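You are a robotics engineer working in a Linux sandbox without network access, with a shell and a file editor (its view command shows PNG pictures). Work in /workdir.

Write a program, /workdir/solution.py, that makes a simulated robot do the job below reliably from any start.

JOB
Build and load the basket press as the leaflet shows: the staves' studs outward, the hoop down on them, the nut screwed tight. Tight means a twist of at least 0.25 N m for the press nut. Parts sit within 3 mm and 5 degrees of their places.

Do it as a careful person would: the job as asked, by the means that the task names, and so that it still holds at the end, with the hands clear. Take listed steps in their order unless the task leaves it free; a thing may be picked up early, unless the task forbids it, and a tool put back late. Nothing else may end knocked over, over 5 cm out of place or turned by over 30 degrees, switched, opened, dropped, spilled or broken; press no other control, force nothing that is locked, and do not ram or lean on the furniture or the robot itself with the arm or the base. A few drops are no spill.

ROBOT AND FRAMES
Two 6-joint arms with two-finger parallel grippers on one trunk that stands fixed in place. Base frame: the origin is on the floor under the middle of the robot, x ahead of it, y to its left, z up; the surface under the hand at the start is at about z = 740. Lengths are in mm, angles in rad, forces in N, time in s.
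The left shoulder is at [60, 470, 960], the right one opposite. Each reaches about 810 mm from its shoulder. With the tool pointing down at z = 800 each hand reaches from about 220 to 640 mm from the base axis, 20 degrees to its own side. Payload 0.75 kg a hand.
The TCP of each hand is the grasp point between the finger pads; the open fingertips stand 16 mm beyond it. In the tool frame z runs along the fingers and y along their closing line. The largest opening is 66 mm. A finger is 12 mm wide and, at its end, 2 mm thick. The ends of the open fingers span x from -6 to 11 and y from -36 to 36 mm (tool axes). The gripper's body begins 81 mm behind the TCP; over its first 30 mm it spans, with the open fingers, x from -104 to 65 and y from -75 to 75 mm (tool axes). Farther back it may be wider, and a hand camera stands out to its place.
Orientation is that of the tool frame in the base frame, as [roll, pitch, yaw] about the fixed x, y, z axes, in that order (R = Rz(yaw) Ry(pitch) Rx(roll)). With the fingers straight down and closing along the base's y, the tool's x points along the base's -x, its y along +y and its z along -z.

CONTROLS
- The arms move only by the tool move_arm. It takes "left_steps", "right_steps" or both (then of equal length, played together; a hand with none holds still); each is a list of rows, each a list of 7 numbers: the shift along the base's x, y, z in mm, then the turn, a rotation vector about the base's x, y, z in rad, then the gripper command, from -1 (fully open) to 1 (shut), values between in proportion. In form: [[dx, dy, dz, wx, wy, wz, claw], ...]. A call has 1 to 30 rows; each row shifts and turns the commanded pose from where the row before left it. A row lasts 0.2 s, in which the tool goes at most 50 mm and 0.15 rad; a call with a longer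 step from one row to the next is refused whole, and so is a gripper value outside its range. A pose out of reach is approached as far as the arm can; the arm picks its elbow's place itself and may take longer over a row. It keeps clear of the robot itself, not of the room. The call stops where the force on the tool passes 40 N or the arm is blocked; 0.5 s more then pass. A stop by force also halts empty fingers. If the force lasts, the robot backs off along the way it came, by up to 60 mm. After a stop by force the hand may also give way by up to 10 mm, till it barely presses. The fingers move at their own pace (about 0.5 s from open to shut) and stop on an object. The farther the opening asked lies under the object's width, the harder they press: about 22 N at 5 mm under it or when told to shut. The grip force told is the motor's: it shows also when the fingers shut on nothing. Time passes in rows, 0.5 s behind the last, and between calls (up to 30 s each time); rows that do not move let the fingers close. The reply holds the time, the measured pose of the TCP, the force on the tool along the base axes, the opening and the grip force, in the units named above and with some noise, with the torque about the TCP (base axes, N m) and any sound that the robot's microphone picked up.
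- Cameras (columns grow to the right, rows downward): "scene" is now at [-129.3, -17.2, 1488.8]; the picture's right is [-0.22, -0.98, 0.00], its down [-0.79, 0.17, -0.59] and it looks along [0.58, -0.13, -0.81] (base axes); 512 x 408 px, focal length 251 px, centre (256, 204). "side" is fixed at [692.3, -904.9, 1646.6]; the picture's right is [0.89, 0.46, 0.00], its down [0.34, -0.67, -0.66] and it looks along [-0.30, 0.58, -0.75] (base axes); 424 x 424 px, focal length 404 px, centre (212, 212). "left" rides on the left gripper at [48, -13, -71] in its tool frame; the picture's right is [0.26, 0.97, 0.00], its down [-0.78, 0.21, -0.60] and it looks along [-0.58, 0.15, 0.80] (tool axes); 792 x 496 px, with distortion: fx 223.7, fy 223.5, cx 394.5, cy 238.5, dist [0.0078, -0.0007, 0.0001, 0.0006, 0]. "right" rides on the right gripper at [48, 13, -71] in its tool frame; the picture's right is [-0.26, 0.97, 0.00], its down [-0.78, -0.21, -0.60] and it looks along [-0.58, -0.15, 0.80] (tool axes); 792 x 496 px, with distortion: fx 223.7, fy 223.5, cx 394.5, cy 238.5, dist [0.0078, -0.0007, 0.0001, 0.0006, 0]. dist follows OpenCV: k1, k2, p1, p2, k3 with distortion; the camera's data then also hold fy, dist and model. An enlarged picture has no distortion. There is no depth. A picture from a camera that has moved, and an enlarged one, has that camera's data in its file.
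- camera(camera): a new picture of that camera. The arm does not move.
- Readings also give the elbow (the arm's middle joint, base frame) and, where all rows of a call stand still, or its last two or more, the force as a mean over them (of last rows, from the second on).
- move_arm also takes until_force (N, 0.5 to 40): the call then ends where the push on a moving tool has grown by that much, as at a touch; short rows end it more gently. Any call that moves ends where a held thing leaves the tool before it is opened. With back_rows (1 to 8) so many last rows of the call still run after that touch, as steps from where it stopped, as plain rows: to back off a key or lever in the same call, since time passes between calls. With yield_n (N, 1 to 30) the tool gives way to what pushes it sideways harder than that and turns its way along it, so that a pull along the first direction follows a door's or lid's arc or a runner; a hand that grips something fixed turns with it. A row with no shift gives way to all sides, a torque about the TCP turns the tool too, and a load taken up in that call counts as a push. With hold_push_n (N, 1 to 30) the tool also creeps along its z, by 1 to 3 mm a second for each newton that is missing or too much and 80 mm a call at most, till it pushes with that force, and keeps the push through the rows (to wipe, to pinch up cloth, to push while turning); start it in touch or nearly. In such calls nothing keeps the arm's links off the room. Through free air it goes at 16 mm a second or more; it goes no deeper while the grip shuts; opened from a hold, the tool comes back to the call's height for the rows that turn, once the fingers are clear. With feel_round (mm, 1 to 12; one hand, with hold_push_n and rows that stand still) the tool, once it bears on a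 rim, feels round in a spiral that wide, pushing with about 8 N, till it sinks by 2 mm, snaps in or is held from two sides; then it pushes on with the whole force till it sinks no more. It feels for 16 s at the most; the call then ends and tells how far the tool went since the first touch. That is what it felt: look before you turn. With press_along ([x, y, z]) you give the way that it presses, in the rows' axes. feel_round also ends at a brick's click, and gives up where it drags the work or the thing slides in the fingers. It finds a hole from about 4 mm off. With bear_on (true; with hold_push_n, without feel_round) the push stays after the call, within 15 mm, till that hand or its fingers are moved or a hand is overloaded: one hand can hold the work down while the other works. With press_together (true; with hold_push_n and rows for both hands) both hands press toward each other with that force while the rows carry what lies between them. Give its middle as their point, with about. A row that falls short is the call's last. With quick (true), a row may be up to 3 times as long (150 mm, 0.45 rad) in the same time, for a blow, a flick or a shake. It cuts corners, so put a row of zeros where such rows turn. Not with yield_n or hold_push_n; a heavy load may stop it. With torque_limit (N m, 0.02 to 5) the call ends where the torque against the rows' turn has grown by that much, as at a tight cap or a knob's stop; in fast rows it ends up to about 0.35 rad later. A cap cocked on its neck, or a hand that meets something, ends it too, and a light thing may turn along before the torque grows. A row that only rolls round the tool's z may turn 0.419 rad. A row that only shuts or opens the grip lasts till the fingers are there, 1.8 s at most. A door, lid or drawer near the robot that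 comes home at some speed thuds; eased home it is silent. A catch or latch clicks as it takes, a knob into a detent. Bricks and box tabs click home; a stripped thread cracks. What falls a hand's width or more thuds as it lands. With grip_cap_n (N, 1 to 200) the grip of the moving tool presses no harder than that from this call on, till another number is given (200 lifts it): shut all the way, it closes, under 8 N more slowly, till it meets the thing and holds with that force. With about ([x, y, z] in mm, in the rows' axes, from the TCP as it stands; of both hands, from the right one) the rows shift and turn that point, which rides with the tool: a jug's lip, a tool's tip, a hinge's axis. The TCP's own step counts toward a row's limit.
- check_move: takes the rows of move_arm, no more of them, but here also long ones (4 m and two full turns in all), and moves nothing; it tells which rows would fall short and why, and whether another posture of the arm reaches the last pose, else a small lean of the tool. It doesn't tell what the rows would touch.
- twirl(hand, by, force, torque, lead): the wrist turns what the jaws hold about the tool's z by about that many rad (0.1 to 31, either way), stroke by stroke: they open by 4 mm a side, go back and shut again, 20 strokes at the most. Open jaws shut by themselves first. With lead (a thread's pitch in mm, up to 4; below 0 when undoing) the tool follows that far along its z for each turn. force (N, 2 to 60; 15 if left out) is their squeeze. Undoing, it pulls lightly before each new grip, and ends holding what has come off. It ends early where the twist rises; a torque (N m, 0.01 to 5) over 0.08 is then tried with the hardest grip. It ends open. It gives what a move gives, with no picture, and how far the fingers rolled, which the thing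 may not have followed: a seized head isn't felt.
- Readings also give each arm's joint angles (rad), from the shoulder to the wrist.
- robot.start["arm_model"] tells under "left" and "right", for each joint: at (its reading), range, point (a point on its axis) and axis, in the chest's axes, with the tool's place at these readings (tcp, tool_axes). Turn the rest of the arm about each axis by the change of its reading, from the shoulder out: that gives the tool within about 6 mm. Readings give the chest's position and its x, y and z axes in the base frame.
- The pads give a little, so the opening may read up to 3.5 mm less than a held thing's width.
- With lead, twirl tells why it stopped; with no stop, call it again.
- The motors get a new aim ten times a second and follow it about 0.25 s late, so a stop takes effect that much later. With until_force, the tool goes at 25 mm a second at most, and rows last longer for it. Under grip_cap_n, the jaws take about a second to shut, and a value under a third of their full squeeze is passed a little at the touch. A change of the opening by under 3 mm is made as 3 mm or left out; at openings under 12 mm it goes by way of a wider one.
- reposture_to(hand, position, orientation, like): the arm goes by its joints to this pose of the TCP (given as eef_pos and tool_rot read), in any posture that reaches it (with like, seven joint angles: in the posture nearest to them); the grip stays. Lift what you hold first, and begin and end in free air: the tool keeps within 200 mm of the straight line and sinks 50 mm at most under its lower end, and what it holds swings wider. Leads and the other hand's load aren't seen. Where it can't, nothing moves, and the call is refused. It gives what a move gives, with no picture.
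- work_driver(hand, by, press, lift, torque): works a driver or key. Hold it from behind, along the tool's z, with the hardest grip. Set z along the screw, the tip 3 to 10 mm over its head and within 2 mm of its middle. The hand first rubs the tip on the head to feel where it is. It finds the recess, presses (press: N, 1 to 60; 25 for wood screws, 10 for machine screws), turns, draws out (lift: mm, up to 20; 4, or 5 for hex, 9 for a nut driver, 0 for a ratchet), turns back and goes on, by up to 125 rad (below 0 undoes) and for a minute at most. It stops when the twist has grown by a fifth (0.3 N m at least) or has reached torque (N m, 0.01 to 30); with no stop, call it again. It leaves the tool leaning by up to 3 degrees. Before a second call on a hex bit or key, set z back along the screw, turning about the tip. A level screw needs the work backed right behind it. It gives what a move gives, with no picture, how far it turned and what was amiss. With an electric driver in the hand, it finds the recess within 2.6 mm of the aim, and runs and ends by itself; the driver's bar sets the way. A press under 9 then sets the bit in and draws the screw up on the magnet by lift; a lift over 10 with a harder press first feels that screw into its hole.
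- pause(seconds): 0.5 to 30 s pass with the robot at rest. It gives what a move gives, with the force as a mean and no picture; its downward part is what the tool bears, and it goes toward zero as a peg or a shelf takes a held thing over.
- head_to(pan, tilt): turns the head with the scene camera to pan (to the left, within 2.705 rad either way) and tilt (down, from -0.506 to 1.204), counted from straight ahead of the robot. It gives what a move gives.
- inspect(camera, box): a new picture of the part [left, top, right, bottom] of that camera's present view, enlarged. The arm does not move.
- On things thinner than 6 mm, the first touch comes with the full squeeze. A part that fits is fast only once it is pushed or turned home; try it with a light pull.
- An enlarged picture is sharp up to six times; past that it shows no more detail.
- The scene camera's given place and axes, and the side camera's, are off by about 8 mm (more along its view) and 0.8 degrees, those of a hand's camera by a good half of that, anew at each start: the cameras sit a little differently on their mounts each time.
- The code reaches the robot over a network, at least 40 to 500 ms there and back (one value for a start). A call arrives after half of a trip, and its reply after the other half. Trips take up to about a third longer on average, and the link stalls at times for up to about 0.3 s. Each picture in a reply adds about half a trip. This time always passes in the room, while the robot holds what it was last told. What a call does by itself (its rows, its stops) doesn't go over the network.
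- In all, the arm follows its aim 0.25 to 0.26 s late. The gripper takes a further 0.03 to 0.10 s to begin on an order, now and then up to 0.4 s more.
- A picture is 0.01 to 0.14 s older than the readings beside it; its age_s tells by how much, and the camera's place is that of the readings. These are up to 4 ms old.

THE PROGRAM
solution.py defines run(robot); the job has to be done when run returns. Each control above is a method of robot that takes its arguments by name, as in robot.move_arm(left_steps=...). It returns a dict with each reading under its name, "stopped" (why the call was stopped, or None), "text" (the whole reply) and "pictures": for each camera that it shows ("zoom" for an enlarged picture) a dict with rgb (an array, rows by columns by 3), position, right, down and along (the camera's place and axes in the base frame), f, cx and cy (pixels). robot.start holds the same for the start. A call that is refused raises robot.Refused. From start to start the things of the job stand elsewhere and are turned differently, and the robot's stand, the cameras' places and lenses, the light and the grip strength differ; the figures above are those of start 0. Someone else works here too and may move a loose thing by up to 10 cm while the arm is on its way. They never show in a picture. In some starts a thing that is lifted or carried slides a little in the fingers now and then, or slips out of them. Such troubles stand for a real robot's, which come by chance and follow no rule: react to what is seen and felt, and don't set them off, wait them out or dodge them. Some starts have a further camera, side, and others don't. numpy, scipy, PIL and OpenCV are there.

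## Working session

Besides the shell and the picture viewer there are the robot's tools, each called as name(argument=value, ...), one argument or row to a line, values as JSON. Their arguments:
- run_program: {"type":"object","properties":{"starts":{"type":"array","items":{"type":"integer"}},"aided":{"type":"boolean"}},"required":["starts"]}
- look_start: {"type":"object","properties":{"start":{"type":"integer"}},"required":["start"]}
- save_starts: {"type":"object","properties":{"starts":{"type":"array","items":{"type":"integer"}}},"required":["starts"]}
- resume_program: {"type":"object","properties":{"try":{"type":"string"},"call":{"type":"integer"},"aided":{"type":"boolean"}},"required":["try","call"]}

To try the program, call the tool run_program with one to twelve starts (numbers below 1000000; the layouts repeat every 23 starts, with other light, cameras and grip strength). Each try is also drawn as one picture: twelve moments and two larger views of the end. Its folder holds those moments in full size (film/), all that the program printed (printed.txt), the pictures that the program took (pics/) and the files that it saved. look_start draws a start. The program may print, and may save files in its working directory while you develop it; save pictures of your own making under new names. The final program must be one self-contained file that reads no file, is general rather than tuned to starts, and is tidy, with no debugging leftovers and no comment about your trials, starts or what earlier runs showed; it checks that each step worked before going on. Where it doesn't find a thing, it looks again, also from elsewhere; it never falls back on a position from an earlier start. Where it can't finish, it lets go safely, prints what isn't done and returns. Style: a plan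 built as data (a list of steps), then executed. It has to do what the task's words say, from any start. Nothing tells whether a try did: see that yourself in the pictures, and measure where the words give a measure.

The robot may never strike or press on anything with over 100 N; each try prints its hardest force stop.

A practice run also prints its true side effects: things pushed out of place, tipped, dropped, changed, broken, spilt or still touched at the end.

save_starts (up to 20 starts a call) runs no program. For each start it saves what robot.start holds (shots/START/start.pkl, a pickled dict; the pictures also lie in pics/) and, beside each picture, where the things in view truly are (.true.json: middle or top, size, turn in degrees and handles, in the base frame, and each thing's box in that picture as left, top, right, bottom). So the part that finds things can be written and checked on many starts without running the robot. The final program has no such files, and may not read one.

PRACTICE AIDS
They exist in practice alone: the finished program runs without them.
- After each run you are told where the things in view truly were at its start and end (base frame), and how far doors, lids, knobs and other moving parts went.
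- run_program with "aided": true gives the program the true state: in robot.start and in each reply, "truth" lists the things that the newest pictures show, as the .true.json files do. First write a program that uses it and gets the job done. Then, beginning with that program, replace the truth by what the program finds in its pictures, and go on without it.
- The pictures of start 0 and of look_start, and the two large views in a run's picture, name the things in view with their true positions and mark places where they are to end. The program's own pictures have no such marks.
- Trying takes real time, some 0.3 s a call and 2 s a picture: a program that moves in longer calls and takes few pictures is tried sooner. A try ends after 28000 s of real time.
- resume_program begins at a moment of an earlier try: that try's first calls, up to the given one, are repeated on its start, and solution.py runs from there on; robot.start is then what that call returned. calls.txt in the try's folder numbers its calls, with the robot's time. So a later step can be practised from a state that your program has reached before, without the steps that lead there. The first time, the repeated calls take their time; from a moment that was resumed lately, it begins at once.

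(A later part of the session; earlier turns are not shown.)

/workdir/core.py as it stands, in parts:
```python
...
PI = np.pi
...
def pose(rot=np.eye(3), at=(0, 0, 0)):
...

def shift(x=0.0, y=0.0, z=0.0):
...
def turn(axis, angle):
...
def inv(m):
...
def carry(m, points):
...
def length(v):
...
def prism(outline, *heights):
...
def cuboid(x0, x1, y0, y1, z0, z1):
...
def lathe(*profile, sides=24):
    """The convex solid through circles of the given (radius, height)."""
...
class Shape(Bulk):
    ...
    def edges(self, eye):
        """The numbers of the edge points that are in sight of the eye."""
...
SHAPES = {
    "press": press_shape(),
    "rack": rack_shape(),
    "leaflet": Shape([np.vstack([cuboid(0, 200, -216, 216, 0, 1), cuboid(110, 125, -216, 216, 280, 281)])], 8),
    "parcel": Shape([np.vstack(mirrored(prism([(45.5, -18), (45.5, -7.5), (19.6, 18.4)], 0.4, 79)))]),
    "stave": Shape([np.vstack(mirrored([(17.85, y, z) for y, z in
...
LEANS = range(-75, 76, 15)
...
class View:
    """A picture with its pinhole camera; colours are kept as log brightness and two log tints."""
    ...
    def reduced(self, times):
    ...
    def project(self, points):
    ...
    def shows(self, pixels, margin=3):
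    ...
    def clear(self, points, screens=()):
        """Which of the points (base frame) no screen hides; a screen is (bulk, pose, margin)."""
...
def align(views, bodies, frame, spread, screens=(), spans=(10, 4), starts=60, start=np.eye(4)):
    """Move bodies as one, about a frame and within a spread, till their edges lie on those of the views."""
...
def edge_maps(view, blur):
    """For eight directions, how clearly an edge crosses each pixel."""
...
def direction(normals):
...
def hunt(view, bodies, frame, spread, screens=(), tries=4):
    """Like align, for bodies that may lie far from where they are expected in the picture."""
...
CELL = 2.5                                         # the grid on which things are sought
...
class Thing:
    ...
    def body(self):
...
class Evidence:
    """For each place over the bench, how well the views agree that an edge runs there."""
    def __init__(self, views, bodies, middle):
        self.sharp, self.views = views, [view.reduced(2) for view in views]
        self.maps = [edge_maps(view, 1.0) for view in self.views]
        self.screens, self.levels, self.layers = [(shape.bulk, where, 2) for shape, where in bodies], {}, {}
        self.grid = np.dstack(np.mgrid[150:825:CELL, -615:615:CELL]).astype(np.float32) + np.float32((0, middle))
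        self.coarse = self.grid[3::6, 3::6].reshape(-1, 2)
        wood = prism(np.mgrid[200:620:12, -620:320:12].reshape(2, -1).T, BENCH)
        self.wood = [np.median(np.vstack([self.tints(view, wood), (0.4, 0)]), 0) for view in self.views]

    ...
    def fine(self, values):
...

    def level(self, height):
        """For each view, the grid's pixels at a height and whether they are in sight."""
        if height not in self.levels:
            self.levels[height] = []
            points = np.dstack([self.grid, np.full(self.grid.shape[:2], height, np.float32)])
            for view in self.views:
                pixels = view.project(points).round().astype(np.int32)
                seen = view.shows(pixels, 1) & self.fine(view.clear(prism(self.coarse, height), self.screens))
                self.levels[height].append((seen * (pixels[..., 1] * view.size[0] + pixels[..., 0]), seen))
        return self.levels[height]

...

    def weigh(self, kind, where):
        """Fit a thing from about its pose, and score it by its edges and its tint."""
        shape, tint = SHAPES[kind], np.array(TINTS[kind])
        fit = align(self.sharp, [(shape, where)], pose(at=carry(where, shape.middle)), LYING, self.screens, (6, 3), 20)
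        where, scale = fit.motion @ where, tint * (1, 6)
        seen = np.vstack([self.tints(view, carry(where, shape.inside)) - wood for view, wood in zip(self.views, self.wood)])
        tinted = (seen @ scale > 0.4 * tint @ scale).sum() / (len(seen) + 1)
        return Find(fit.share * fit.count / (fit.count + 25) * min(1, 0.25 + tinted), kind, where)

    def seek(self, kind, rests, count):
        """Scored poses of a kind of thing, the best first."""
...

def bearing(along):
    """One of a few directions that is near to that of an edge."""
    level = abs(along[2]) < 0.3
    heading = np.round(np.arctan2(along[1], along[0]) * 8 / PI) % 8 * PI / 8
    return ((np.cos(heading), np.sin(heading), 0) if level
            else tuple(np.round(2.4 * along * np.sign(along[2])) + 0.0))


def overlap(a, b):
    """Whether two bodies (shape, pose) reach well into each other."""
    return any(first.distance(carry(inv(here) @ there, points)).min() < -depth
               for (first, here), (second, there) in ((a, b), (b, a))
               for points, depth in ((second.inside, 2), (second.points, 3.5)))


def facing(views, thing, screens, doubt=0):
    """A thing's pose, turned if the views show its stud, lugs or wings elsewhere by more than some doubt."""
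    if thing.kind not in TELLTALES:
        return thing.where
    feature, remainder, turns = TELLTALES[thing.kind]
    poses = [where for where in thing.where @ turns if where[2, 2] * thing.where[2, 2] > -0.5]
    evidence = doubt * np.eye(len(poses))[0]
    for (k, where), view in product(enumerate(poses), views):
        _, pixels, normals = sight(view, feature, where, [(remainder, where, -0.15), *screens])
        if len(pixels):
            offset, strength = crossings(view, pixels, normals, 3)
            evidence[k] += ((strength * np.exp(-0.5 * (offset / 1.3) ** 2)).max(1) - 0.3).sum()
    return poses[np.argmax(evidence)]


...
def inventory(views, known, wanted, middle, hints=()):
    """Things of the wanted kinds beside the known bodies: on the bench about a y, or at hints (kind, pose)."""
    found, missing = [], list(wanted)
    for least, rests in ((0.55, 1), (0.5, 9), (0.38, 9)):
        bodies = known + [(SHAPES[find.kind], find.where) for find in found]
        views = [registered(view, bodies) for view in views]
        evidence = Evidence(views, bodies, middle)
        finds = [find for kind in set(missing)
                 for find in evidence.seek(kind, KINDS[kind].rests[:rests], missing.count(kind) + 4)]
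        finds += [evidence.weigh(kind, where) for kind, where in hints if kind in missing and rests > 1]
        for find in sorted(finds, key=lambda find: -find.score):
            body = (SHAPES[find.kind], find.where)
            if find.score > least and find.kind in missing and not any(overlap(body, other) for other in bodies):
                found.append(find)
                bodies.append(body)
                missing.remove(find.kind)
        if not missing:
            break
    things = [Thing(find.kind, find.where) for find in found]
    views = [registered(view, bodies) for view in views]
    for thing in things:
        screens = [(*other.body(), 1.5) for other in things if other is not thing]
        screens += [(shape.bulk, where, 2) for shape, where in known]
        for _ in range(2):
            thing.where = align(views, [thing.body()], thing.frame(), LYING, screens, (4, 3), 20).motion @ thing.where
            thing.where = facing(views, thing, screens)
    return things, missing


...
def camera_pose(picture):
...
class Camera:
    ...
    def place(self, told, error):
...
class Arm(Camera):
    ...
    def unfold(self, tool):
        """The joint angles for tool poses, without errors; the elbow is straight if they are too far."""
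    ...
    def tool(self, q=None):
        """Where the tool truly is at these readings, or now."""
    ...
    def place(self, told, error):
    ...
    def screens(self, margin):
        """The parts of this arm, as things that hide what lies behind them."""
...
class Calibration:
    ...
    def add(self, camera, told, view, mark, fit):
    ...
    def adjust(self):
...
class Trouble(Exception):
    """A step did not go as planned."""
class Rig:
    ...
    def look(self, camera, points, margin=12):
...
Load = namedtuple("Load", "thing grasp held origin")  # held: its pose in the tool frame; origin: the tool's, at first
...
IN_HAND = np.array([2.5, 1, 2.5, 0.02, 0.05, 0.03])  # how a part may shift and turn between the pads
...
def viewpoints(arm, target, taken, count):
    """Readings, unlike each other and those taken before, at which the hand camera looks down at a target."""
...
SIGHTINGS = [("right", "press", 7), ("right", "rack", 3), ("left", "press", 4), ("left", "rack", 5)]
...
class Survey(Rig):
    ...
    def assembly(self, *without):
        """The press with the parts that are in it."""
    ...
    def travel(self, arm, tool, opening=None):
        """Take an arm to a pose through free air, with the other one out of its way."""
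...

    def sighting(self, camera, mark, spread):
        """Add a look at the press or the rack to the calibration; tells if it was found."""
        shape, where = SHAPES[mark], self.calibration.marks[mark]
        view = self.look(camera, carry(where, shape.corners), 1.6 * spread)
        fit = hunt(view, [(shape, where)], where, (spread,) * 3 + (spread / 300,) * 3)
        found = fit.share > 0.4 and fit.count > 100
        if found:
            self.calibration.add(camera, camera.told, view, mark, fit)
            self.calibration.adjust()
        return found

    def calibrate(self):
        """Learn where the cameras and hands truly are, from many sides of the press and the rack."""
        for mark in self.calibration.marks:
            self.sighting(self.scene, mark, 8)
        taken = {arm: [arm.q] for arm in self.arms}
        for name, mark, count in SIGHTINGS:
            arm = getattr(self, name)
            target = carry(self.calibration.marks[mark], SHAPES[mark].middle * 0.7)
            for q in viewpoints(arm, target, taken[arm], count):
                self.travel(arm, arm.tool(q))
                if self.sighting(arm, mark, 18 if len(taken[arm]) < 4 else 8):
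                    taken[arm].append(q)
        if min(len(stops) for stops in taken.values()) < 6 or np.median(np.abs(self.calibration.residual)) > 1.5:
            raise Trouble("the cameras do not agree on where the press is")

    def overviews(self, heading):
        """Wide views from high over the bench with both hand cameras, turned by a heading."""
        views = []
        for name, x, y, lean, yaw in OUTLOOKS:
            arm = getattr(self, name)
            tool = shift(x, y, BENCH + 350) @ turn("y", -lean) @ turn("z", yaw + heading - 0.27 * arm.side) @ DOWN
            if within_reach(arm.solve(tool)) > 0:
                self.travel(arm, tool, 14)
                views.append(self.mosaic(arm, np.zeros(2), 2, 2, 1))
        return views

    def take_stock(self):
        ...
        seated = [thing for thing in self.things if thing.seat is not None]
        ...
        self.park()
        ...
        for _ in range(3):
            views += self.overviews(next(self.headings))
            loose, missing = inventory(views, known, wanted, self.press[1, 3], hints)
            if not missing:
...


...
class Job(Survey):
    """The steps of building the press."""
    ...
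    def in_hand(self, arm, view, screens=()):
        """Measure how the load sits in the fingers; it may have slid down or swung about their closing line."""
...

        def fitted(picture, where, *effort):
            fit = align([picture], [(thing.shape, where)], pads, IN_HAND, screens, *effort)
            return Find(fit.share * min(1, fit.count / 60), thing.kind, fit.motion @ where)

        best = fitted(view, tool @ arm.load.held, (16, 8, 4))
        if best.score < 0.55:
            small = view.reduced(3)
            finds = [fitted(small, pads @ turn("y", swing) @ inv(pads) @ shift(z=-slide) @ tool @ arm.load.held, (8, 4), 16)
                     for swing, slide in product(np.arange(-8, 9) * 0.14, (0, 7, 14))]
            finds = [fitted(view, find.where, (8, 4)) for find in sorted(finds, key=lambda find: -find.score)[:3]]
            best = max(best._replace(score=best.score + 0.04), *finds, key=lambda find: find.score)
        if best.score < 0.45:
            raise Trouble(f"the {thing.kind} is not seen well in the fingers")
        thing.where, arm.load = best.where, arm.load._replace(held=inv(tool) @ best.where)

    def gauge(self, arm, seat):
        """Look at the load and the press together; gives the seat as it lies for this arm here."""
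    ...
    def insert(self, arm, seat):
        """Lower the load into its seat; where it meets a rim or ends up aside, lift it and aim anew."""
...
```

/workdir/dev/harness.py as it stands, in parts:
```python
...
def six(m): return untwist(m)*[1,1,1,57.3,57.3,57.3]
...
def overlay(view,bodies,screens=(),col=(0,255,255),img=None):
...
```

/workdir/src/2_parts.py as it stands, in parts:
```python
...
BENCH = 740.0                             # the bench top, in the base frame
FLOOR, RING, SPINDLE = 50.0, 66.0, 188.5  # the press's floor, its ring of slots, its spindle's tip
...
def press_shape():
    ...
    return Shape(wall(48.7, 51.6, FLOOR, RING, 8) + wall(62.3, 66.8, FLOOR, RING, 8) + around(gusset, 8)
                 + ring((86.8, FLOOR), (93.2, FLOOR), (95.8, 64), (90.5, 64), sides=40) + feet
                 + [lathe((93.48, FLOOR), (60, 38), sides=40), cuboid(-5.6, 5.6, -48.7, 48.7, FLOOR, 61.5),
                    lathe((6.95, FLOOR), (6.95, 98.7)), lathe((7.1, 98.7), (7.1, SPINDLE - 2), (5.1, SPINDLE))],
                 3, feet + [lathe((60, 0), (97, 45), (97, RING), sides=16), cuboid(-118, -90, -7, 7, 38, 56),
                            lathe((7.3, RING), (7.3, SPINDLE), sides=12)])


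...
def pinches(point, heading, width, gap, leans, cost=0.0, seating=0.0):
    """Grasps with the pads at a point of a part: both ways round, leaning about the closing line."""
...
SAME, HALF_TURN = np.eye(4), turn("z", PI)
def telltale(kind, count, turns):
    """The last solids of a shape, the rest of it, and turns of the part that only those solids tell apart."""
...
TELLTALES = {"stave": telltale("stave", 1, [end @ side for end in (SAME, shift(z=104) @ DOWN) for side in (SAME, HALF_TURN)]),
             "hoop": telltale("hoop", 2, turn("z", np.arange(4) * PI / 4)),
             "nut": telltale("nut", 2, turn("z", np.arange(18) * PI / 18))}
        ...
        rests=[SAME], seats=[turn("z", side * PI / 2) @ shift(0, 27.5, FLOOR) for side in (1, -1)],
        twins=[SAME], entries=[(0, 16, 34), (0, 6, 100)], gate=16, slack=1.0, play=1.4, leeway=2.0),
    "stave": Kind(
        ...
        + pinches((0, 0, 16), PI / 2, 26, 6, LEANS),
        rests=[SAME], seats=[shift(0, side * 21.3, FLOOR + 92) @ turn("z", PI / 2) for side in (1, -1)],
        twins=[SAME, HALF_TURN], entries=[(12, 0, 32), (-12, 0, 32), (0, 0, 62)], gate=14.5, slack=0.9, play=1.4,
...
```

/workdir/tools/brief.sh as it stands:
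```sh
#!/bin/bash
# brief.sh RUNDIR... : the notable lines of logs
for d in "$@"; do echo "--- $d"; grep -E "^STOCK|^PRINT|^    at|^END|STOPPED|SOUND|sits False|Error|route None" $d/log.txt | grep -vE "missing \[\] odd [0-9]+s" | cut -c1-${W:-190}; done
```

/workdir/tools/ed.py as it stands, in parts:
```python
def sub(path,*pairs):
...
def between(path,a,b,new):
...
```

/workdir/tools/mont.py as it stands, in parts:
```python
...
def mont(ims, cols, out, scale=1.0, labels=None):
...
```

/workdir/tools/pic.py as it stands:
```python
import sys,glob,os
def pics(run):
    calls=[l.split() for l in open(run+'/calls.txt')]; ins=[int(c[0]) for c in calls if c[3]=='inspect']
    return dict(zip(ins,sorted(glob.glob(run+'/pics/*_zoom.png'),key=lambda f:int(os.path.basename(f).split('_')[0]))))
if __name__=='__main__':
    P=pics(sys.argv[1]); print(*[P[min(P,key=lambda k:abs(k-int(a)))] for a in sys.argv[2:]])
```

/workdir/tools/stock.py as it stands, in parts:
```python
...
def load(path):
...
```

```bash
cd /workdir && cat > tools/offl.py <<'EOF'
"""Offline: a job from a state dump, and views from saved pictures."""
import sys,json; sys.path[:0]=['/workdir/dev','/workdir/tools']
from harness import *
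from pic import pics
def state(run,call):
    class U(pickle.Unpickler):
        def persistent_load(self,k): return SHAPES.get(k)
    f=max((f for f in glob.glob(run+'/state_*.pkl') if int(f.split('_')[-2])<=call),key=lambda f:int(f.split('_')[-2]))
    job=Job.__new__(Job); job.__dict__.update(U(open(f,'rb')).load()); return job
def view_at(job,arm,run,call,width):
    P=pics(run); f=P[min(P,key=lambda k:abs(k-call))]; d=json.load(open(f[:-4]+'.json'))
    arm.told=camera_pose({k:np.array(d[k]) for k in('right','down','along','position')}); arm.q=arm.unfold(arm.told@inv(arm.mount)); arm.width=width
    return View(cv2.imread(f)[...,::-1].copy(),d['f'],(d['cx']-.5,d['cy']-.5),arm.place(arm.told,arm.error),arm.screens(1.5)[:2])
EOF
cat > /tmp/ih.py <<'EOF'
import sys; sys.path[:0]=['/workdir/tools']
from offl import *
from mont import mont
run='runs/018_start28'; job=state(run,574); arm=job.right
thing=[t for t in job.things if t.kind=='board'][0]
g=[g for g in pinches((0,5,21),PI/2,13.4,6,LEANS)]
v=view_at(job,arm,run,584,13)
best=max(g,key=lambda g:align([v],[(thing.shape,arm.tool()@inv(g.pose))],arm.tool(),IN_HAND).share)
ims=[]
for call in (584,587,594):
    v=view_at(job,arm,run,call,13); arm.load=Load(thing,best,inv(best.pose),None); t0=time.time()
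    try: job.in_hand(arm,v,[(*b,.5) for b in job.assembly()]); print(call,six(best.pose@arm.load.held),time.time()-t0); ims.append(overlay(v,[thing.body()]))
    except Trouble as t: print(call,t,time.time()-t0)
mont(ims,2,'/tmp/m.jpg',0.6)
EOF
python /tmp/ih.py
```

```text
584 [-0.53 -0.12 -0.1  -0.35  0.05  0.59] 0.015056848526000977
587 [-0.13 27.14 -6.86 62.19 -0.73  0.2 ] 0.49732232093811035
594 the board is not seen well in the fingers 0.4269216060638428
```

View /tmp/m.jpg

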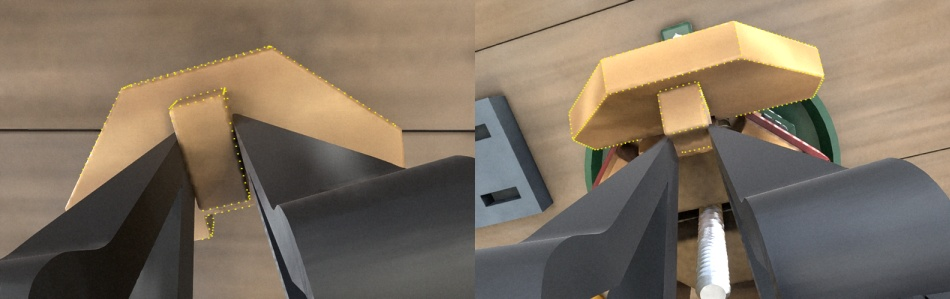

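```bash
cd /workdir && cat solution.py
```

```text
import sys
sys.path.insert(0,'/workdir/dev')
from tracing import main
def run(robot): main(robot)
```

run_program(
  starts=[50,52,54,55,58,60],
)

```text
start 50: the program ran to its end; ended at 2056 s after 910 calls; force stops 0; side effects: none; picture: runs/022_start50/film.png
truly, at the start (base frame, mm): oak stave middle [555.0, 30.0, 792.0], turned -64.0 degrees; oak stave middle [414.0, -272.0, 792.0], turned -86.0 degrees; oak stave middle [538.0, -91.0, 792.0], turned -174.0 degrees; oak stave middle [269.0, 245.0, 792.0], turned -174.0 degrees; oak stave middle [330.0, -55.0, 799.0], turned 64.0 degrees; oak stave middle [268.0, 36.0, 792.0], turned 170.0 degrees; oak stave middle [555.0, 248.0, 792.0], turned -59.0 degrees; oak stave middle [482.0, -265.0, 792.0], turned -47.0 degrees; iron hoop middle [437.0, -461.0, 748.0], turned -88.0 degrees; pomace parcel middle [455.0, -40.0, 780.0], turned 148.0 degrees; half board middle [258.0, -217.0, 753.0], turned 56.0 degrees; press block middle [460.0, -648.0, 753.0], turned -52.0 degrees; pomace parcel middle [330.0, 221.0, 780.0], turned -102.0 degrees; half board middle [283.0, -376.0, 753.0], turned -116.0 degrees; press block middle [238.0, -484.0, 753.0], turned 48.0 degrees; press nut middle [239.0, 126.0, 756.0], turned 1.0 degrees
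truly, at the end (base frame, mm): oak stave middle [338.0, -192.0, 842.0], turned -45.0 degrees; oak stave middle [380.0, -91.0, 842.0], turned -179.0 degrees; oak stave middle [338.0, -108.0, 842.0], turned -135.0 degrees; oak stave middle [380.0, -210.0, 842.0], turned 0.0 degrees; oak stave middle [422.0, -192.0, 842.0], turned 45.0 degrees; oak stave middle [422.0, -108.0, 842.0], turned 135.0 degrees; oak stave middle [321.0, -150.0, 842.0], turned -90.0 degrees; oak stave middle [439.0, -150.0, 842.0], turned 90.0 degrees; iron hoop middle [381.0, -149.0, 872.0], turned -90.0 degrees; pomace parcel middle [407.0, -150.0, 830.0], turned -90.0 degrees; half board middle [354.0, -150.0, 883.0], turned 91.0 degrees; press block middle [380.0, -171.0, 895.0], turned 89.0 degrees; pomace parcel middle [352.0, -148.0, 830.0], turned 89.0 degrees; half board middle [406.0, -150.0, 883.0], turned -91.0 degrees; press block middle [383.0, -128.0, 895.0], turned 88.0 degrees; press nut middle [380.0, -150.0, 924.0], turned 105.0 degrees
Trouble: the parcel has shifted too far in the fingers
Trouble: the stave has shifted too far in the fingers
The press is built and the nut is tight.

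start 52: the simulator could not run this start; take another

start 54: the simulator could not run this start; take another

start 55: the simulator could not run this start; take another

start 58: the simulator could not run this start; take another

start 60: the simulator could not run this start; take another
```

```bash
cd /workdir; ls runs | tail -7; tools/brief.sh runs/022_*; for d in runs/022_*; do echo $d; tail -n 2 $d/log.txt | cut -c1-150; tail -n1 $d/calls.txt; cat $d/printed.txt | tail -3; done; free -g; nproc
```

```text
021_start29
022_start50
022_start52
022_start54
022_start55
022_start58
022_start60
--- runs/022_start50
STOCK 1 9 views missing [] odd block[ 469. -655.  735.]~block[ 11.   3.  -5.  -1.  -0. 180.] 997s
PRINT Trouble: the parcel has shifted too far in the fingers
    at holding < insert < fill < attempt
STOCK 2 9 views missing [] odd stave[570. 251. 736.]~stave[ -6. -12.  -4.  -0.   0.  -1.] stave[569.  32. 736.]~stave[ -4. -11.  -4.  -0.  -0.   0.] 25s
      sits False [ 0.9 -1.3  3.7 -0.7 -0.5  0. ]
PRINT Trouble: the stave has shifted too far in the fingers
    at holding < insert < fill < attempt
   STOPPED 849 stopped in row 8 (right hand): the torque grew by the amount asked; the commanded pose is now the measured one
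   STOPPED 883 stopped in row 7 (right hand): the torque grew by the amount asked; the commanded pose is now the measured one
PRINT The press is built and the nut is tight.
END 910 calls t=2056 real 2205
--- runs/022_start52
--- runs/022_start54
--- runs/022_start55
--- runs/022_start58
--- runs/022_start60
runs/022_start50
PRINT The press is built and the nut is tight.
END 910 calls t=2056 real 2205
910 2056.1 s move_arm
Trouble: the parcel has shifted too far in the fingers
Trouble: the stave has shifted too far in the fingers
The press is built and the nut is tight.
runs/022_start52
CAL 21 median 0.14 max [0.6 0.4 0.6 0.4 0.1 0.4 0.5 0.3 0.3 0.2 0.2 0.6 0.3 0.4 0.3 0.3 0.5 0.3 0.2 0.2 0.3] [ 429.71 -149.36   -0.04]
## 66 take_stock t=191
runs/022_start54
CAL 21 median 0.20 max [0.2 0.5 0.4 0.7 0.6 1.1 0.6 0.2 0.8 0.3 0.5 0.4 0.3 0.3 0.7 0.4 1.3 0.4 0.4 0.3 0.5] [427.53 -50.71  -0.31]
## 59 take_stock t=165
runs/022_start55
CAL 21 median 0.21 max [0.6 0.6 0.6 0.3 0.7 1.  0.6 0.6 0.5 0.4 0.9 1.2 0.4 0.3 1.  0.3 0.6 0.3 0.6 0.3 0.7] [ 475.89 -154.01   -0.04]
## 60 take_stock t=165
runs/022_start58
CAL 21 median 0.16 max [0.3 0.3 0.4 0.1 0.7 0.2 0.3 0.3 0.4 0.4 0.4 0.3 1.1 0.8 0.3 0.8 0.4 1.  0.5 0.3 0.8] [482.68 -57.28  -0.41]
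## 61 take_stock t=182
runs/022_start60
CAL 21 median 0.25 max [0.4 0.5 0.3 0.3 0.5 0.5 0.3 0.6 0.4 0.3 0.7 0.6 0.5 0.5 0.6 0.3 1.7 0.9 0.2 0.6 0.7] [ 432.54 -152.23 -134.88]
## 61 take_stock t=159
               total        used        free      shared  buff/cache   available
Mem:               3           0           3           0           0           3
Swap:              0           0           0
2tail: cannot open 'runs/022_start52/calls.txt' for reading: No such file or directory
tail: cannot open 'runs/022_start54/calls.txt' for reading: No such file or directory
tail: cannot open 'runs/022_start55/calls.txt' for reading: No such file or directory
tail: cannot open 'runs/022_start58/calls.txt' for reading: No such file or directory
tail: cannot open 'runs/022_start60/calls.txt' for reading: No such file or directory
```

```bash
cd /workdir && dmesg 2>/dev/null | tail -3; cat > /tmp/mem.py <<'EOF'
import sys,resource; sys.path[:0]=['/workdir/dev','/workdir/tools']
from stock import *
def rss(): return resource.getrusage(resource.RUSAGE_SELF).ru_maxrss//1024
print('import',rss())
V,K,W=load(sys.argv[1]); print('load',len(V),rss(),[v.rgb.shape for v in V[:2]])
E=Evidence(V,K,K[0][1][1,3]); print('evidence',rss())
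for k in KINDS:
    E.seek(k,KINDS[k].rests,2); print(k,rss(),len(E.levels),len(E.layers))
EOF
python /tmp/mem.py runs/022_start50/stock1.pkl; ls runs/022_start60 | head -50 | tr '\n' ' '; head -30 runs/022_start60/log.txt | cut -c1-150
```

```text
import 148
load 9 258 [(1224, 2048, 3), (498, 1584, 3)]
evidence 347
parcel 412 5 21
stave 601 13 106
hoop 604 13 106
board 622 14 114
block 641 15 122
nut 663 16 130
log.txt o0011_sighting.jpg o0012_sighting.jpg o0015_sighting.jpg o0017_sighting.jpg o0019_sighting.jpg o0022_sighting.jpg o0024_sighting.jpg o0027_sighting.jpg o0029_sighting.jpg o0032_sighting.jpg o0034_sighting.jpg o0036_sighting.jpg o0040_sighting.jpg o0042_sighting.jpg o0045_sighting.jpg o0048_sighting.jpg o0052_sighting.jpg o0054_sighting.jpg o0057_sighting.jpg o0059_sighting.jpg o0061_sighting.jpg pan.pkl pics printed.txt solution.py state_0000_0.0.pkl state_0010_7.8.pkl state_0061_159.0.pkl stock1.pkl ## 0 find_fixtures t=0
FIX [('press', array([ 432., -167., -135.])), ('rack', array([484., 113.,  90.]))]
## 10 calibrate t=8
   11 sighting 0.74/390 [ 0.5 -0.7  3.8  0.4 -0.  -0.2]
   12 sighting 0.89/225 [ 3.3  2.9 -1.7  0.2 -0.2 -0.1]
   15 sighting 0.73/388 [-2.7 -4.  -0.6 -1.3  1.7 -4.6]
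   17 sighting 0.75/388 [ 5.6 -9.9 -8.3 -1.1 -0.9  0.1]
   19 sighting 0.75/388 [ 3.  -1.  -0.9 -0.1 -0.1  0.3]
   22 sighting 0.72/392 [-1.8 -1.1 -0.7 -0.4 -0.3 -0.1]
   24 sighting 0.68/393 [ 0.4 -0.5 -0.7 -0.2 -0.   0. ]
   27 sighting 0.71/392 [ 0.6 -1.1  0.  -0.1  0.1  0. ]
   29 sighting 0.76/377 [ 0.3  0.   0.1 -0.1 -0.   0.1]
   32 sighting 0.75/228 [ 0.1 -0.6 -0.3 -0.1 -0.  -0.1]
   34 sighting 0.80/225 [ 0.6  0.4 -0.6 -0.1 -0.2  0.1]
   36 sighting 0.86/227 [ 0.3 -0.7 -0.4 -0.1 -0.2  0.1]
   40 sighting 0.78/391 [ -7.1 -11.1 -16.7  -1.3  -1.2   0.9]
   42 sighting 0.74/388 [-7.4 -2.4  5.2  0.2 -0.1  0.5]
   45 sighting 0.73/392 [15.7  2.1  7.6  1.1 -0.8 -0.1]
   48 sighting 0.76/392 [-0.   0.6  0.   0.2 -0.1 -0.1]
   52 sighting 0.78/234 [-1.3  0.8 -2.4  1.1  0.3  0. ]
   54 sighting 0.80/235 [-0.1 -1.4 -0.4 -0.4  0.1  0.1]
   57 sighting 0.83/227 [-0.7 -0.3  0.6  0.  -0.1  0. ]
   59 sighting 0.80/228 [-0.1 -0.1  0.   0.  -0.1  0.1]
   61 sighting 0.82/226 [ 0.6  0.9  0.3 -0.1 -0.1  0. ]
CAL 21 median 0.25 max [0.4 0.5 0.3 0.3 0.5 0.5 0.3 0.6 0.4 0.3 0.7 0.6 0.5 0.5 0.6 0.3 1.7 0.9 0.2 0.6 0.7] [ 432.54 -152.23 -134.88]
## 61 take_stock t=159
```

View /workdir/runs/022_start60/o0019_sighting.jpg

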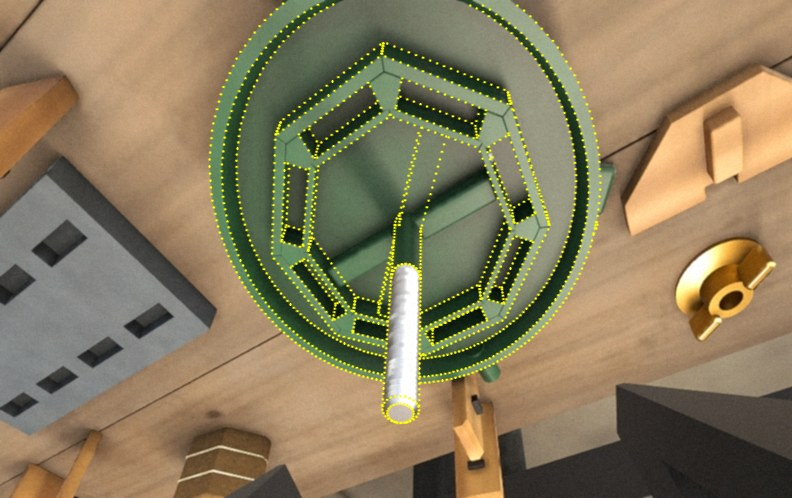

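```bash
cd /workdir && L=runs/022_start50/log.txt; grep -n -B7 "shifted too far" $L | cut -c1-170 | sed 's/  */ /g'; grep -A60 "fill block 1" $L | cut -c1-170 | sed 's/  */ /g' | grep -v "gauge" | head -50; grep -B12 -A12 "sits False" $L | cut -c1-170 | sed 's/  */ /g' | grep -v gauge
```

```text
28-## 107 fill parcel 1 t=250
29-== 107 parcel 1 right from [461. -40. 740.] to [ 414. -150. 790.] more 0 cost 2.0 w 36.4 pad [15. 0. 71.] lean 30 swivel 0.00 1.5s
30- 112 locate 0.65/248 [ 1. -1. -0.1 -0.5 -0.7 0.3]
31- grip 115 w 36.4 F [1.2 2.4 3.4]
32- 117 in_hand 0.58/226 [-1.2 0.5 -0.7 -0.8 0.8 0. ]
33- 120 gauge 0.54/226 [ 0.3 -0. 0.4 0.2 -0.1 -0.1] | 0.71/66 [ 5.2 2.3 2. 0.8 -10.8 1.7] | 0.54/61 [ 9.1 2.2 -2.3 0.5 1.2 -0.6] | 0.36/55 [ 2.7 3. -1
34- off [-49.9 13.9 100.1 1.8 79.7 0. ] held [-52.6 -1.7 68. 1.1 79.2 -0.4] w 36.4 F [ 0.3 1. -0.9]
35:PRINT Trouble: the parcel has shifted too far in the fingers
--
126- 343 gauge 0.57/116 [ 0.2 0.1 -0.3 0.7 -0.4 0.3] | 0.64/461 [ 0.5 0.2 -0.7 0.1 0.1 -0.1]
127- off [ 0.8 -1.7 8.6 -0.4 -0.5 0.1] held [ 2.6 -2.9 -13.4 -2.1 -1.8 -0.9] w 9.1 F [ 0.8 -0.1 -2.9]
128- settle False 5 [-0.3 0.2 -2.4 -0.1 -0.3 -0. ]
129- 350 gauge 0.57/133 [-0.2 0. -0.9 -0.1 3. -0.1] | 0.68/424 [ 0.5 0.4 -0.3 0.1 0.1 -0.1]
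130- off [ 1.1 -0.5 6.7 0. -2.3 0.1] held [ 7.8 -3.2 -12.3 -2.2 -4.8 -0.9] w 9.1 F [ 0.5 1.6 17.4]
131- 352 gauge 0.48/145 [ 1.2 0.1 -2.1 -2.2 1.2 -0.3] | 0.38/73 [ 2. -0.2 2.3 2.6 1.4 -1. ] | 0.39/87 [ 7.2 -0.7 2.5 2.3 0.3 -1.1] | 0.34/66 [ 2.5 -1.8 -0.9 4
132- off [-59.8 5.2 28.8 3.1 29.5 2.4] held [-53. 3. -7.8 1.1 27.2 1. ] w 9.1 F [ 0.9 -0.2 -1.7]
133:PRINT Trouble: the stave has shifted too far in the fingers
## 651 fill block 1 t=1439
== 651 block 0 right from [ 243. -484. 740.] to [ 387. -129. 882.] more 0 cost 1.3 w 26 pad [ 0. -21. 24.] lean 1 swivel 0.00 0.4s
 653 locate 0.55/102 [ 0.3 -0.9 -0.5 -0.4 -0.9 0. ]
 grip 659 w 25.2 F [1.4 0.3 0.5]
 661 in_hand 0.73/73 [-1.1 0.2 -1.2 0.8 1.4 -0.6]
 off [12.9 -0.3 32.5 -1.6 -0.4 0.4] held [-0.4 -0.7 1.3 0. 0.3 0.8] w 25.2 F [1.4 0.5 1.3]
 settle False 5 [-1.9 -0.3 0.4 -0.3 -0.1 0.2]
 off [-0.9 -1. 6.8 0.9 1. -0.6] held [-0.3 -0.9 1.5 0.8 1.2 0.4] w 25.2 F [-0.6 0. 1. ]
 off [-0.3 -1.1 1.1 -0.4 0.3 -0. ] held [-0.4 -0.7 1.5 0.6 1.6 0.4] w 25.2 F [3.2 2.6 0.5]
 677 confirm 0.55/1367 [-0. -0. -0.3 -0.1 -0.1 -0.3] | 0.71/106 [-0.1 -1.1 0.5 0.9 0.3 -0.2]
 sits True [-0.1 -0.9 0. 0. 0. -0.2]
## 677 fill block 0 t=1488
== 677 block 1 right from [ 469. -651. 737.] to [ 387. -172. 882.] more 0 cost 1.3 w 26 pad [ 0. -21. 24.] lean 1 swivel 0.00 0.2s
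 680 locate 0.74/146 [-3.4 0.3 4.2 -0.6 -0.6 -0.5]
 grip 683 w 25.2 F [0.6 0.3 3.7]
 685 in_hand 0.72/74 [ 0.9 0.1 -0.5 0.9 0.7 0. ]
 off [-11. 1.3 31.4 -0.4 -0.6 0.5] held [0.1 0.2 0.9 0.2 0.6 0.3] w 25.2 F [-2.5 -2.4 -0.6]
 off [ 1.2 -1.7 8.2 0.2 -1.3 0.1] held [ 0.3 0.8 1. 0.4 -0.9 0.4] w 25.2 F [ 0.3 -0.3 1.9]
 off [ 1.3 -1.9 -0.1 -0.1 -0.7 0.1] held [ 0.8 0.8 1.2 0.4 -1.4 0.6] w 25.2 F [0.7 0.1 6.3]
 off [ 0.4 -1.9 9.1 0.1 -0.1 0.1] held [ 0.1 0.5 1.2 0.6 -0.7 0.5] w 25.2 F [ 0.9 0.6 -3.8]
 off [ 1.3 -1.6 -0.4 0.5 -0.3 0.1] held [ 0.6 0.7 1.2 1. -1.4 0.4] w 25.2 F [-0.9 -0.9 7.1]
 off [ 1.7 -1.2 8.7 0.3 -1.9 0.1] held [ 1.4 0.8 1.6 0.6 -2.9 0.4] w 25.2 F [ 0.9 -0.1 -2.3]
 off [ 1. -0.7 0.2 0.3 0. -0.1] held [ 1.2 1.2 1.7 1. -2.7 0.3] w 25.2 F [-1.2 -1.8 7.7]
 708 confirm 0.50/1213 [-0.2 0.2 0.3 -0. -0.1 -0.3] | 0.69/126 [ 0.6 -0.9 -0.5 -0. -1.1 -0.1]
 sits True [ 0.8 -0.9 0. 0. 0. -0.1]
## 708 fill nut 0 t=1546
== 708 nut 0 left from [247. 126. 740.] to [ 387. -150. 920.] more 0 cost 0.9 w 26 pad [ 0. 0. 16.] lean 45 swivel 0.00 0.8s
 712 locate 0.66/234 [-1.3 -0.7 0.6 -0. 0.2 0.5]
 grip 715 w 25.7 F [-0.9 1.2 4.7]
 717 in_hand 0.56/230 [ 0.6 0.1 0.6 0.1 0.3 -0. ]
 off [-1.1 -1.1 22.4 -0. 0.3 -0.6] held [-1.2 -0.3 -1. -0.1 0.3 -0.9] w 25.7 F [-3.6 5.6 -3.2]
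 off [ 0.9 -0.1 -0.6 -0.1 0.2 -1.3] held [-0.7 -0.6 -1.5 0.1 0. -2.1] w 25.7 F [ 0.6 -1.8 3.1]
 off [ 0.9 -0.1 -0.7 -0.1 0.2 -0.1] held [-0.8 -0.5 -1.6 0. 0.4 -2.3] w 25.7 F [ 4.6 -7.7 -3.3]
 732 confirm 0.55/379 [-0.7 0.3 0.4 -0.1 -0.1 -0. ] | 0.67/231 [ 1.1 -0.2 -0.8 0.1 -0.1 1.7]
 sits True [ 1.1 -0.1 0. 0. 0. 1.7]
## 732 tighten t=1602
 735 locate 0.59/231 [-0.6 0.5 -0.3 0.3 0. -0.1]
 grip 737 w 25.7 F [-0.3 -1.5 5.4]
 744 locate 0.56/226 [-0. 0. 0.2 0.2 -0.1 -0.7]
 grip 746 w 25.7 F [1.2 2.2 2.7]
 753 locate 0.60/231 [-0. 0. 0. 0.1 0.1 -1.3]
 grip 755 w 25.7 F [-0.4 -1.1 -0.3]
 762 locate 0.58/226 [ 0.1 0. -0. 0. -0. -0.7]
 grip 764 w 25.7 F [ 0.7 -0.6 8.1]
 771 locate 0.61/229 [ 0. -0.2 0.2 0.1 0.1 -0.7]
 grip 774 w 25.7 F [ 0.2 -1.4 2.2]
 781 locate 0.59/225 [-0.1 -0.1 0. 0. 0. -0.3]
 grip 783 w 25.7 F [-1.7 -2.2 4.5]
== 280 stave 0 right from [ 423. -272. 740.] to [387. -93. 790.] more 0 cost 0.9 w 10 pad [ 0. 0. 92.] lean 15 swivel 0.00 0.6s
 282 locate 0.73/134 [-1.5 -0.3 0.9 0. 1.3 -0.2]
 grip 286 w 9.1 F [ 1.7 -0.2 5.6]
 288 in_hand 0.67/124 [ 1.4 0.3 -3. -0.9 -0. 0.3]
 route 3 1.6s
 off [-1.8 18.7 35.4 0.6 -0.1 -0.4] held [ 0.2 -0.2 3. -0.2 -0.2 -0.6] w 9.1 F [0.8 0.5 1.3]
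 off [-0.6 0.4 8.3 0.4 0.9 0.3] held [-1.2 0.4 2.8 0.3 0.7 -0.5] w 9.1 F [0.3 0.6 1.5]
 off [-0.8 1.8 2.9 -0. 1.1 -0.2] held [-2.3 0.4 2.9 0. 1.8 -0.9] w 9.1 F [-1.9 -0.9 8.9]
 302 confirm 0.58/743 [ 0.1 -0.2 0.1 0.1 -0. 0.1] | 0.82/107 [ 0.5 -0.7 3.7 -0.7 -0.5 0. ]
 sits False [ 0.9 -1.3 3.7 -0.7 -0.5 0. ]
== 302 stave 0 right from [388. -95. 794.] to [387. -93. 790.] more 0 cost 1.1 w 10 pad [ 0. 0. 92.] lean 1 swivel 0.00 1.1s
 305 locate 0.79/188 [-0.8 0.5 -2.3 0.6 0. -0.1]
 grip 308 w 9.1 F [1.1 1.2 5.9]
 310 in_hand 0.78/181 [ 0.5 0.7 1.3 -0.5 0.1 0.6]
 off [ 0.5 17.6 35.6 0.2 -0.2 -0.3] held [-0.5 1. -2. 0.3 -0. -0.6] w 9.1 F [-3.2 -3.9 -1.2]
 off [-0.3 -0. 8.8 -0.4 -0.1 0.3] held [-0.3 0.4 -2. -0. -0. -0.6] w 9.1 F [1.3 0. 1. ]
 off [-0.8 0.6 0.6 -0.3 0.2 0.1] held [-1.2 0. -0.8 -0.4 0.3 -0.7] w 9.1 F [0.2 0.6 9.3]
 326 confirm 0.59/736 [-0.2 0.1 -0.2 0.1 -0. 0.1] | 0.77/187 [ 0.2 0.1 1. -0. -0.3 -0.2]
 sits True [ 0.4 0. 0. 0. 0. -0.2]
```

```bash
cd /workdir && grep -A3 "confirm" runs/022_start50/log.txt | grep sits | head -3; cp core.py /tmp/core_old.py; python - <<'EOF'
import sys; sys.path.insert(0,'tools')
from ed import *
sub('4_find.py',
'''        self.maps = [edge_maps(view, 1.0) for view in self.views]
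        self.screens, self.levels, self.layers = [(shape.bulk, where, 2) for shape, where in bodies], {}, {}
''','''        self.maps = [np.int8(np.round(120 * edge_maps(view, 1.0))) for view in self.views]
        self.screens, self.layers = [(shape.bulk, where, 2) for shape, where in bodies], {}
''')
between('4_find.py','    def level(self, height):','    def weigh(','''    def add_layers(self, height, bearings):
        """Work out the agreement over the grid for edges at a height, with each of some bearings."""
        points, coarse = np.dstack([self.grid, np.full_like(self.grid[..., 0], height)]), prism(self.coarse, height)
        totals, count = np.zeros((len(bearings), *self.grid.shape[:2]), np.int16), 0.7
        for view, maps in zip(self.views, self.maps):
            pixels = view.project(points).round().astype(np.int32)
            seen = view.shows(pixels, 1) & self.fine(view.clear(coarse, self.screens))
            pixels, count = seen * (pixels[..., 1] * view.size[0] + pixels[..., 0]), count + seen
            for total, along in zip(totals, bearings):
                way = view.project(coarse + along) - view.project(coarse)
                total += seen * maps.ravel()[pixels + maps[0].size * self.fine(direction(way[:, ::-1] * (1, -1)))]
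        for total, along in zip(totals, bearings):
            self.layers[height, along] = np.pad(np.int8(np.round(total / count)), 100)

    def peaks(self, shape, rest, count):
        """The likeliest poses of a shape that lies on the bench in a given way."""
        eyes = carry(inv(rest), 500 * lathe((0.7, 1), sides=8))
        seen = np.bincount(np.concatenate([shape.edges(eye) for eye in eyes]), minlength=len(shape.points))
        index = np.searchsorted(np.cumsum(seen), np.linspace(1, seen.sum(), 90))
        reach = length(carry(rest, shape.corners)[:, :2]).max()
        poses = turn("z", np.linspace(0, 2 * PI, 4 * round(max(9, reach / 5)), endpoint=False)) @ rest
        stamps = [list(map(stamp, carry(placed, shape.points[index]), shape.along[index] @ placed[:3, :3].T))
                  for placed in poses]
        wanted = {layer for row in stamps for layer, _ in row} - set(self.layers)
        for height in {height for height, _ in wanted}:
            self.add_layers(height, [along for level, along in wanted if level == height])
        rows, columns = self.grid.shape[:2]
        scores = np.zeros((len(poses), rows, columns), np.int16)
        for score, row in zip(scores, stamps):
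            for layer, (i, j) in row:
                score += self.layers[layer][i:i + rows, j:j + columns]
        best = scores.max(0)
        cells = np.argwhere((best >= cv2.dilate(best, np.ones((9, 9)))) & (best > 0))
        return [shift(*self.grid[i, j], BENCH) @ poses[np.argmax(scores[:, i, j])]
                for i, j in cells[np.argsort(-best[tuple(cells.T)])[:count]]]

''')
between('4_find.py','def bearing(along):','def overlap(','''def stamp(point, along):
    """The layer (height, bearing) that is nearest to a point of an edge, and the point's cell in that layer."""
    level = abs(along[2]) < 0.3
    height = 4 * round(point[2] / 4) if level else 20 * round(point[2] / 20)
    heading = np.round(np.arctan2(along[1], along[0]) * 8 / PI) % 8 * PI / 8
    bearing = (np.cos(heading), np.sin(heading), 0) if level else np.round(2.4 * along * np.sign(along[2])) + 0.0
    cell = 100 + np.round((point + along * (height - point[2]) * along[2])[:2] / CELL).astype(int)
    return (BENCH + height, tuple(bearing)), cell


''')
sub('4_find.py','''        for find in sorted(finds, key=lambda find: -find.score):
            body =''','''        del evidence
        for find in sorted(finds, key=lambda find: -find.score):
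            body =''',
'turned if the views show its stud, lugs or wings elsewhere','turned if the views show its stud, lugs, wings or rib elsewhere')
sub('2_parts.py','''sides=40) + feet
                 + [lathe((93.48, FLOOR), (60, 38), sides=40), cuboid(-5.6, 5.6, -48.7, 48.7, FLOOR, 61.5),
                    lathe((6.95, FLOOR), (6.95, 98.7)), lathe((7.1, 98.7), (7.1, SPINDLE - 2), (5.1, SPINDLE))],
''','''sides=40)
                 + [lathe((93.48, FLOOR), (60, 38), sides=40), lathe((6.95, FLOOR), (6.95, 98.7)),
                    lathe((7.1, 98.7), (7.1, SPINDLE - 2), (5.1, SPINDLE)),
                    cuboid(-5.6, 5.6, -48.7, 48.7, FLOOR, 61.5)] + feet,
''','''             "hoop": telltale(''','''             "press": telltale("press", 4, turn("z", np.arange(8) * PI / 4)),
             "hoop": telltale(''',
'shift(0, side * 21.3, FLOOR + 92)','shift(-side, side * 21.3, FLOOR + 92)','play=1.4, leeway=2.0','play=1.4, leeway=1.8')
between('8_survey.py','    def sighting(','    def overviews(','''    def sighting(self, camera, mark, spread):
        """Add a look at the press or the rack to the calibration; gives the view in that thing's frame, or None."""
        shape, where = SHAPES[mark], self.calibration.marks[mark]
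        view = self.look(camera, carry(where, shape.corners), 1.6 * spread)
        fit = hunt(view, [(shape, where)], where, (spread,) * 3 + (spread / 300,) * 3)
        if fit.share < 0.4 or fit.count < 100:
            return None
        self.calibration.add(camera, camera.told, view, mark, fit)
        self.calibration.adjust()
        return View(view.rgb, view.f, view.centre, inv(fit.motion @ where) @ view.camera)

    def calibrate(self):
        """Learn where the cameras and hands truly are, from many sides of the press and the rack."""
        for mark in self.calibration.marks:
            self.sighting(self.scene, mark, 8)
        taken, views = {arm: [arm.q] for arm in self.arms}, {"press": [], "rack": []}
        for name, mark, count in SIGHTINGS:
            arm = getattr(self, name)
            target = carry(self.calibration.marks[mark], SHAPES[mark].middle * 0.7)
            for q in viewpoints(arm, target, taken[arm], count):
                self.travel(arm, arm.tool(q))
                view = self.sighting(arm, mark, 18 if len(taken[arm]) < 4 else 8)
                if view:
                    taken[arm].append(q)
                    views[mark].append(view)
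        if min(len(stops) for stops in taken.values()) < 6 or np.median(np.abs(self.calibration.residual)) > 1.5:
            raise Trouble("the cameras do not agree on where the press is")
        self.calibration.marks["press"] = self.press @ facing(views["press"], Thing("press", SAME), [])

''')
sub('8_survey.py','''            views += self.overviews(next(self.headings))
''','''            views = views[:1] + views[1:][-8:] + self.overviews(next(self.headings))
''')
between('9_job.py','        def fitted(picture','        thing.where, arm.load = best.where','''        def fitted(picture, where, *effort):
            fit = align([picture], [(thing.shape, where)], pads, IN_HAND, screens, *effort)
            return fit._replace(motion=fit.motion @ where)

        def support(fit):
            return (fit.share - 0.3) * fit.count

        best = fitted(view, tool @ arm.load.held, (16, 8, 4))
        if best.share < 0.52:
            small = view.reduced(3)
            fits = [fitted(small, pads @ turn("y", swing) @ inv(pads) @ shift(z=-slide) @ tool @ arm.load.held, (8, 4), 16)
                    for swing, slide in product(np.arange(-8, 9) * 0.14, (0, 7, 14))]
            best = max(best, *(fitted(view, fit.motion, (8, 4)) for fit in sorted(fits, key=support)[-4:]), key=support)
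        if best.share < 0.42 or support(best) < 14:
            raise Trouble(f"the {thing.kind} is not seen well in the fingers")
''')
sub('9_job.py','best.where, arm.load._replace(held=inv(tool) @ best.where)','best.motion, arm.load._replace(held=inv(tool) @ best.motion)')
EOF
tools/build.sh; sed -i 's/len(E.levels),//' /tmp/mem.py; python /tmp/mem.py runs/022_start50/stock1.pkl;  python /tmp/ih.py; /usr/bin/time -v python tools/stock.py runs/022_start{52,54,55,58}/stock1.pkl 2>&1 | grep -E "runs|Maximum res"
```

```text
      sits True [-0.  -0.4  0.   0.   0.  -0.1]
      sits True [ 1.7  0.4  0.   0.   0.  -0.4]
      sits True [0.6 0.1 0.  0.  0.  0.1]
import 148
load 9 258 [(1224, 2048, 3), (498, 1584, 3)]
evidence 341
parcel 341 21
stave 341 106
hoop 341 106
board 341 114
block 341 122
nut 341 130
584 [-0.53 -0.12 -0.1  -0.35  0.05  0.59] 0.016854286193847656
587 [-0.14 27.14 -6.91 62.19 -0.64  0.17] 0.5693502426147461
594 the board is not seen well in the fingers 0.4706418514251709
```

```bash
cd /workdir && cat >> tools/stock.py <<'EOF'
    import resource; print('MB',resource.getrusage(resource.RUSAGE_SELF).ru_maxrss//1024)
EOF
export OMP_NUM_THREADS=1; (python tools/stock.py runs/022_start{52,54}/stock1.pkl & python tools/stock.py runs/022_start{55,58}/stock1.pkl; wait); cat > /tmp/pf.py <<'EOF'
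import sys; sys.path[:0]=['/workdir/tools']
from offl import *
for run in ('runs/022_start60','runs/022_start50'):
    job=state(run,70); V=[]
    import json
    files=sorted(glob.glob(run+'/pics/*_zoom.png'),key=lambda f:int(os.path.basename(f).split('_')[0]))
    for f in files[8:32]:
        d=json.load(open(f[:-4]+'.json'))
        told=camera_pose({k:np.array(d[k]) for k in('right','down','along','position')})
        for s in job.calibration.sightings:
            if s.mark=='press' and s.camera.name!='scene' and np.abs(s.told-told).max()<0.3:
                V.append(View(cv2.imread(f)[...,::-1].copy(),d['f'],(d['cx']-.5,d['cy']-.5),inv(s.seen)))
    print(len(V),six(job.press)[5],six(facing(V,Thing('press',SAME),[]))[5],[round(six(facing([v],Thing('press',SAME),[]))[5]) for v in V])
EOF
python /tmp/pf.py
```

```text
runs/022_start52/stock1.pkl 9 [] 17s
runs/022_start55/stock1.pkl 9 [] 23s
runs/022_start54/stock1.pkl 9 [] stave[600. 383. 739.]~stave[ 1. -1. -1.  0. -0. 14.] 22s
MB 533
runs/022_start58/stock1.pkl 9 [] hoop[ 703. -379.  737.]~hoop[-12.   6.  -3.   0.  -0. 180.] 21s
MB 475
11 -134.8782815650275 135.00994428802136 [135, 135, 135, 135, 135, 135, 135, 135, 135, 135, 135]
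11 -0.06750546617618676 0.0 [0, 0, 0, 0, 0, 0, 0, 0, 0, 0, 0]
```

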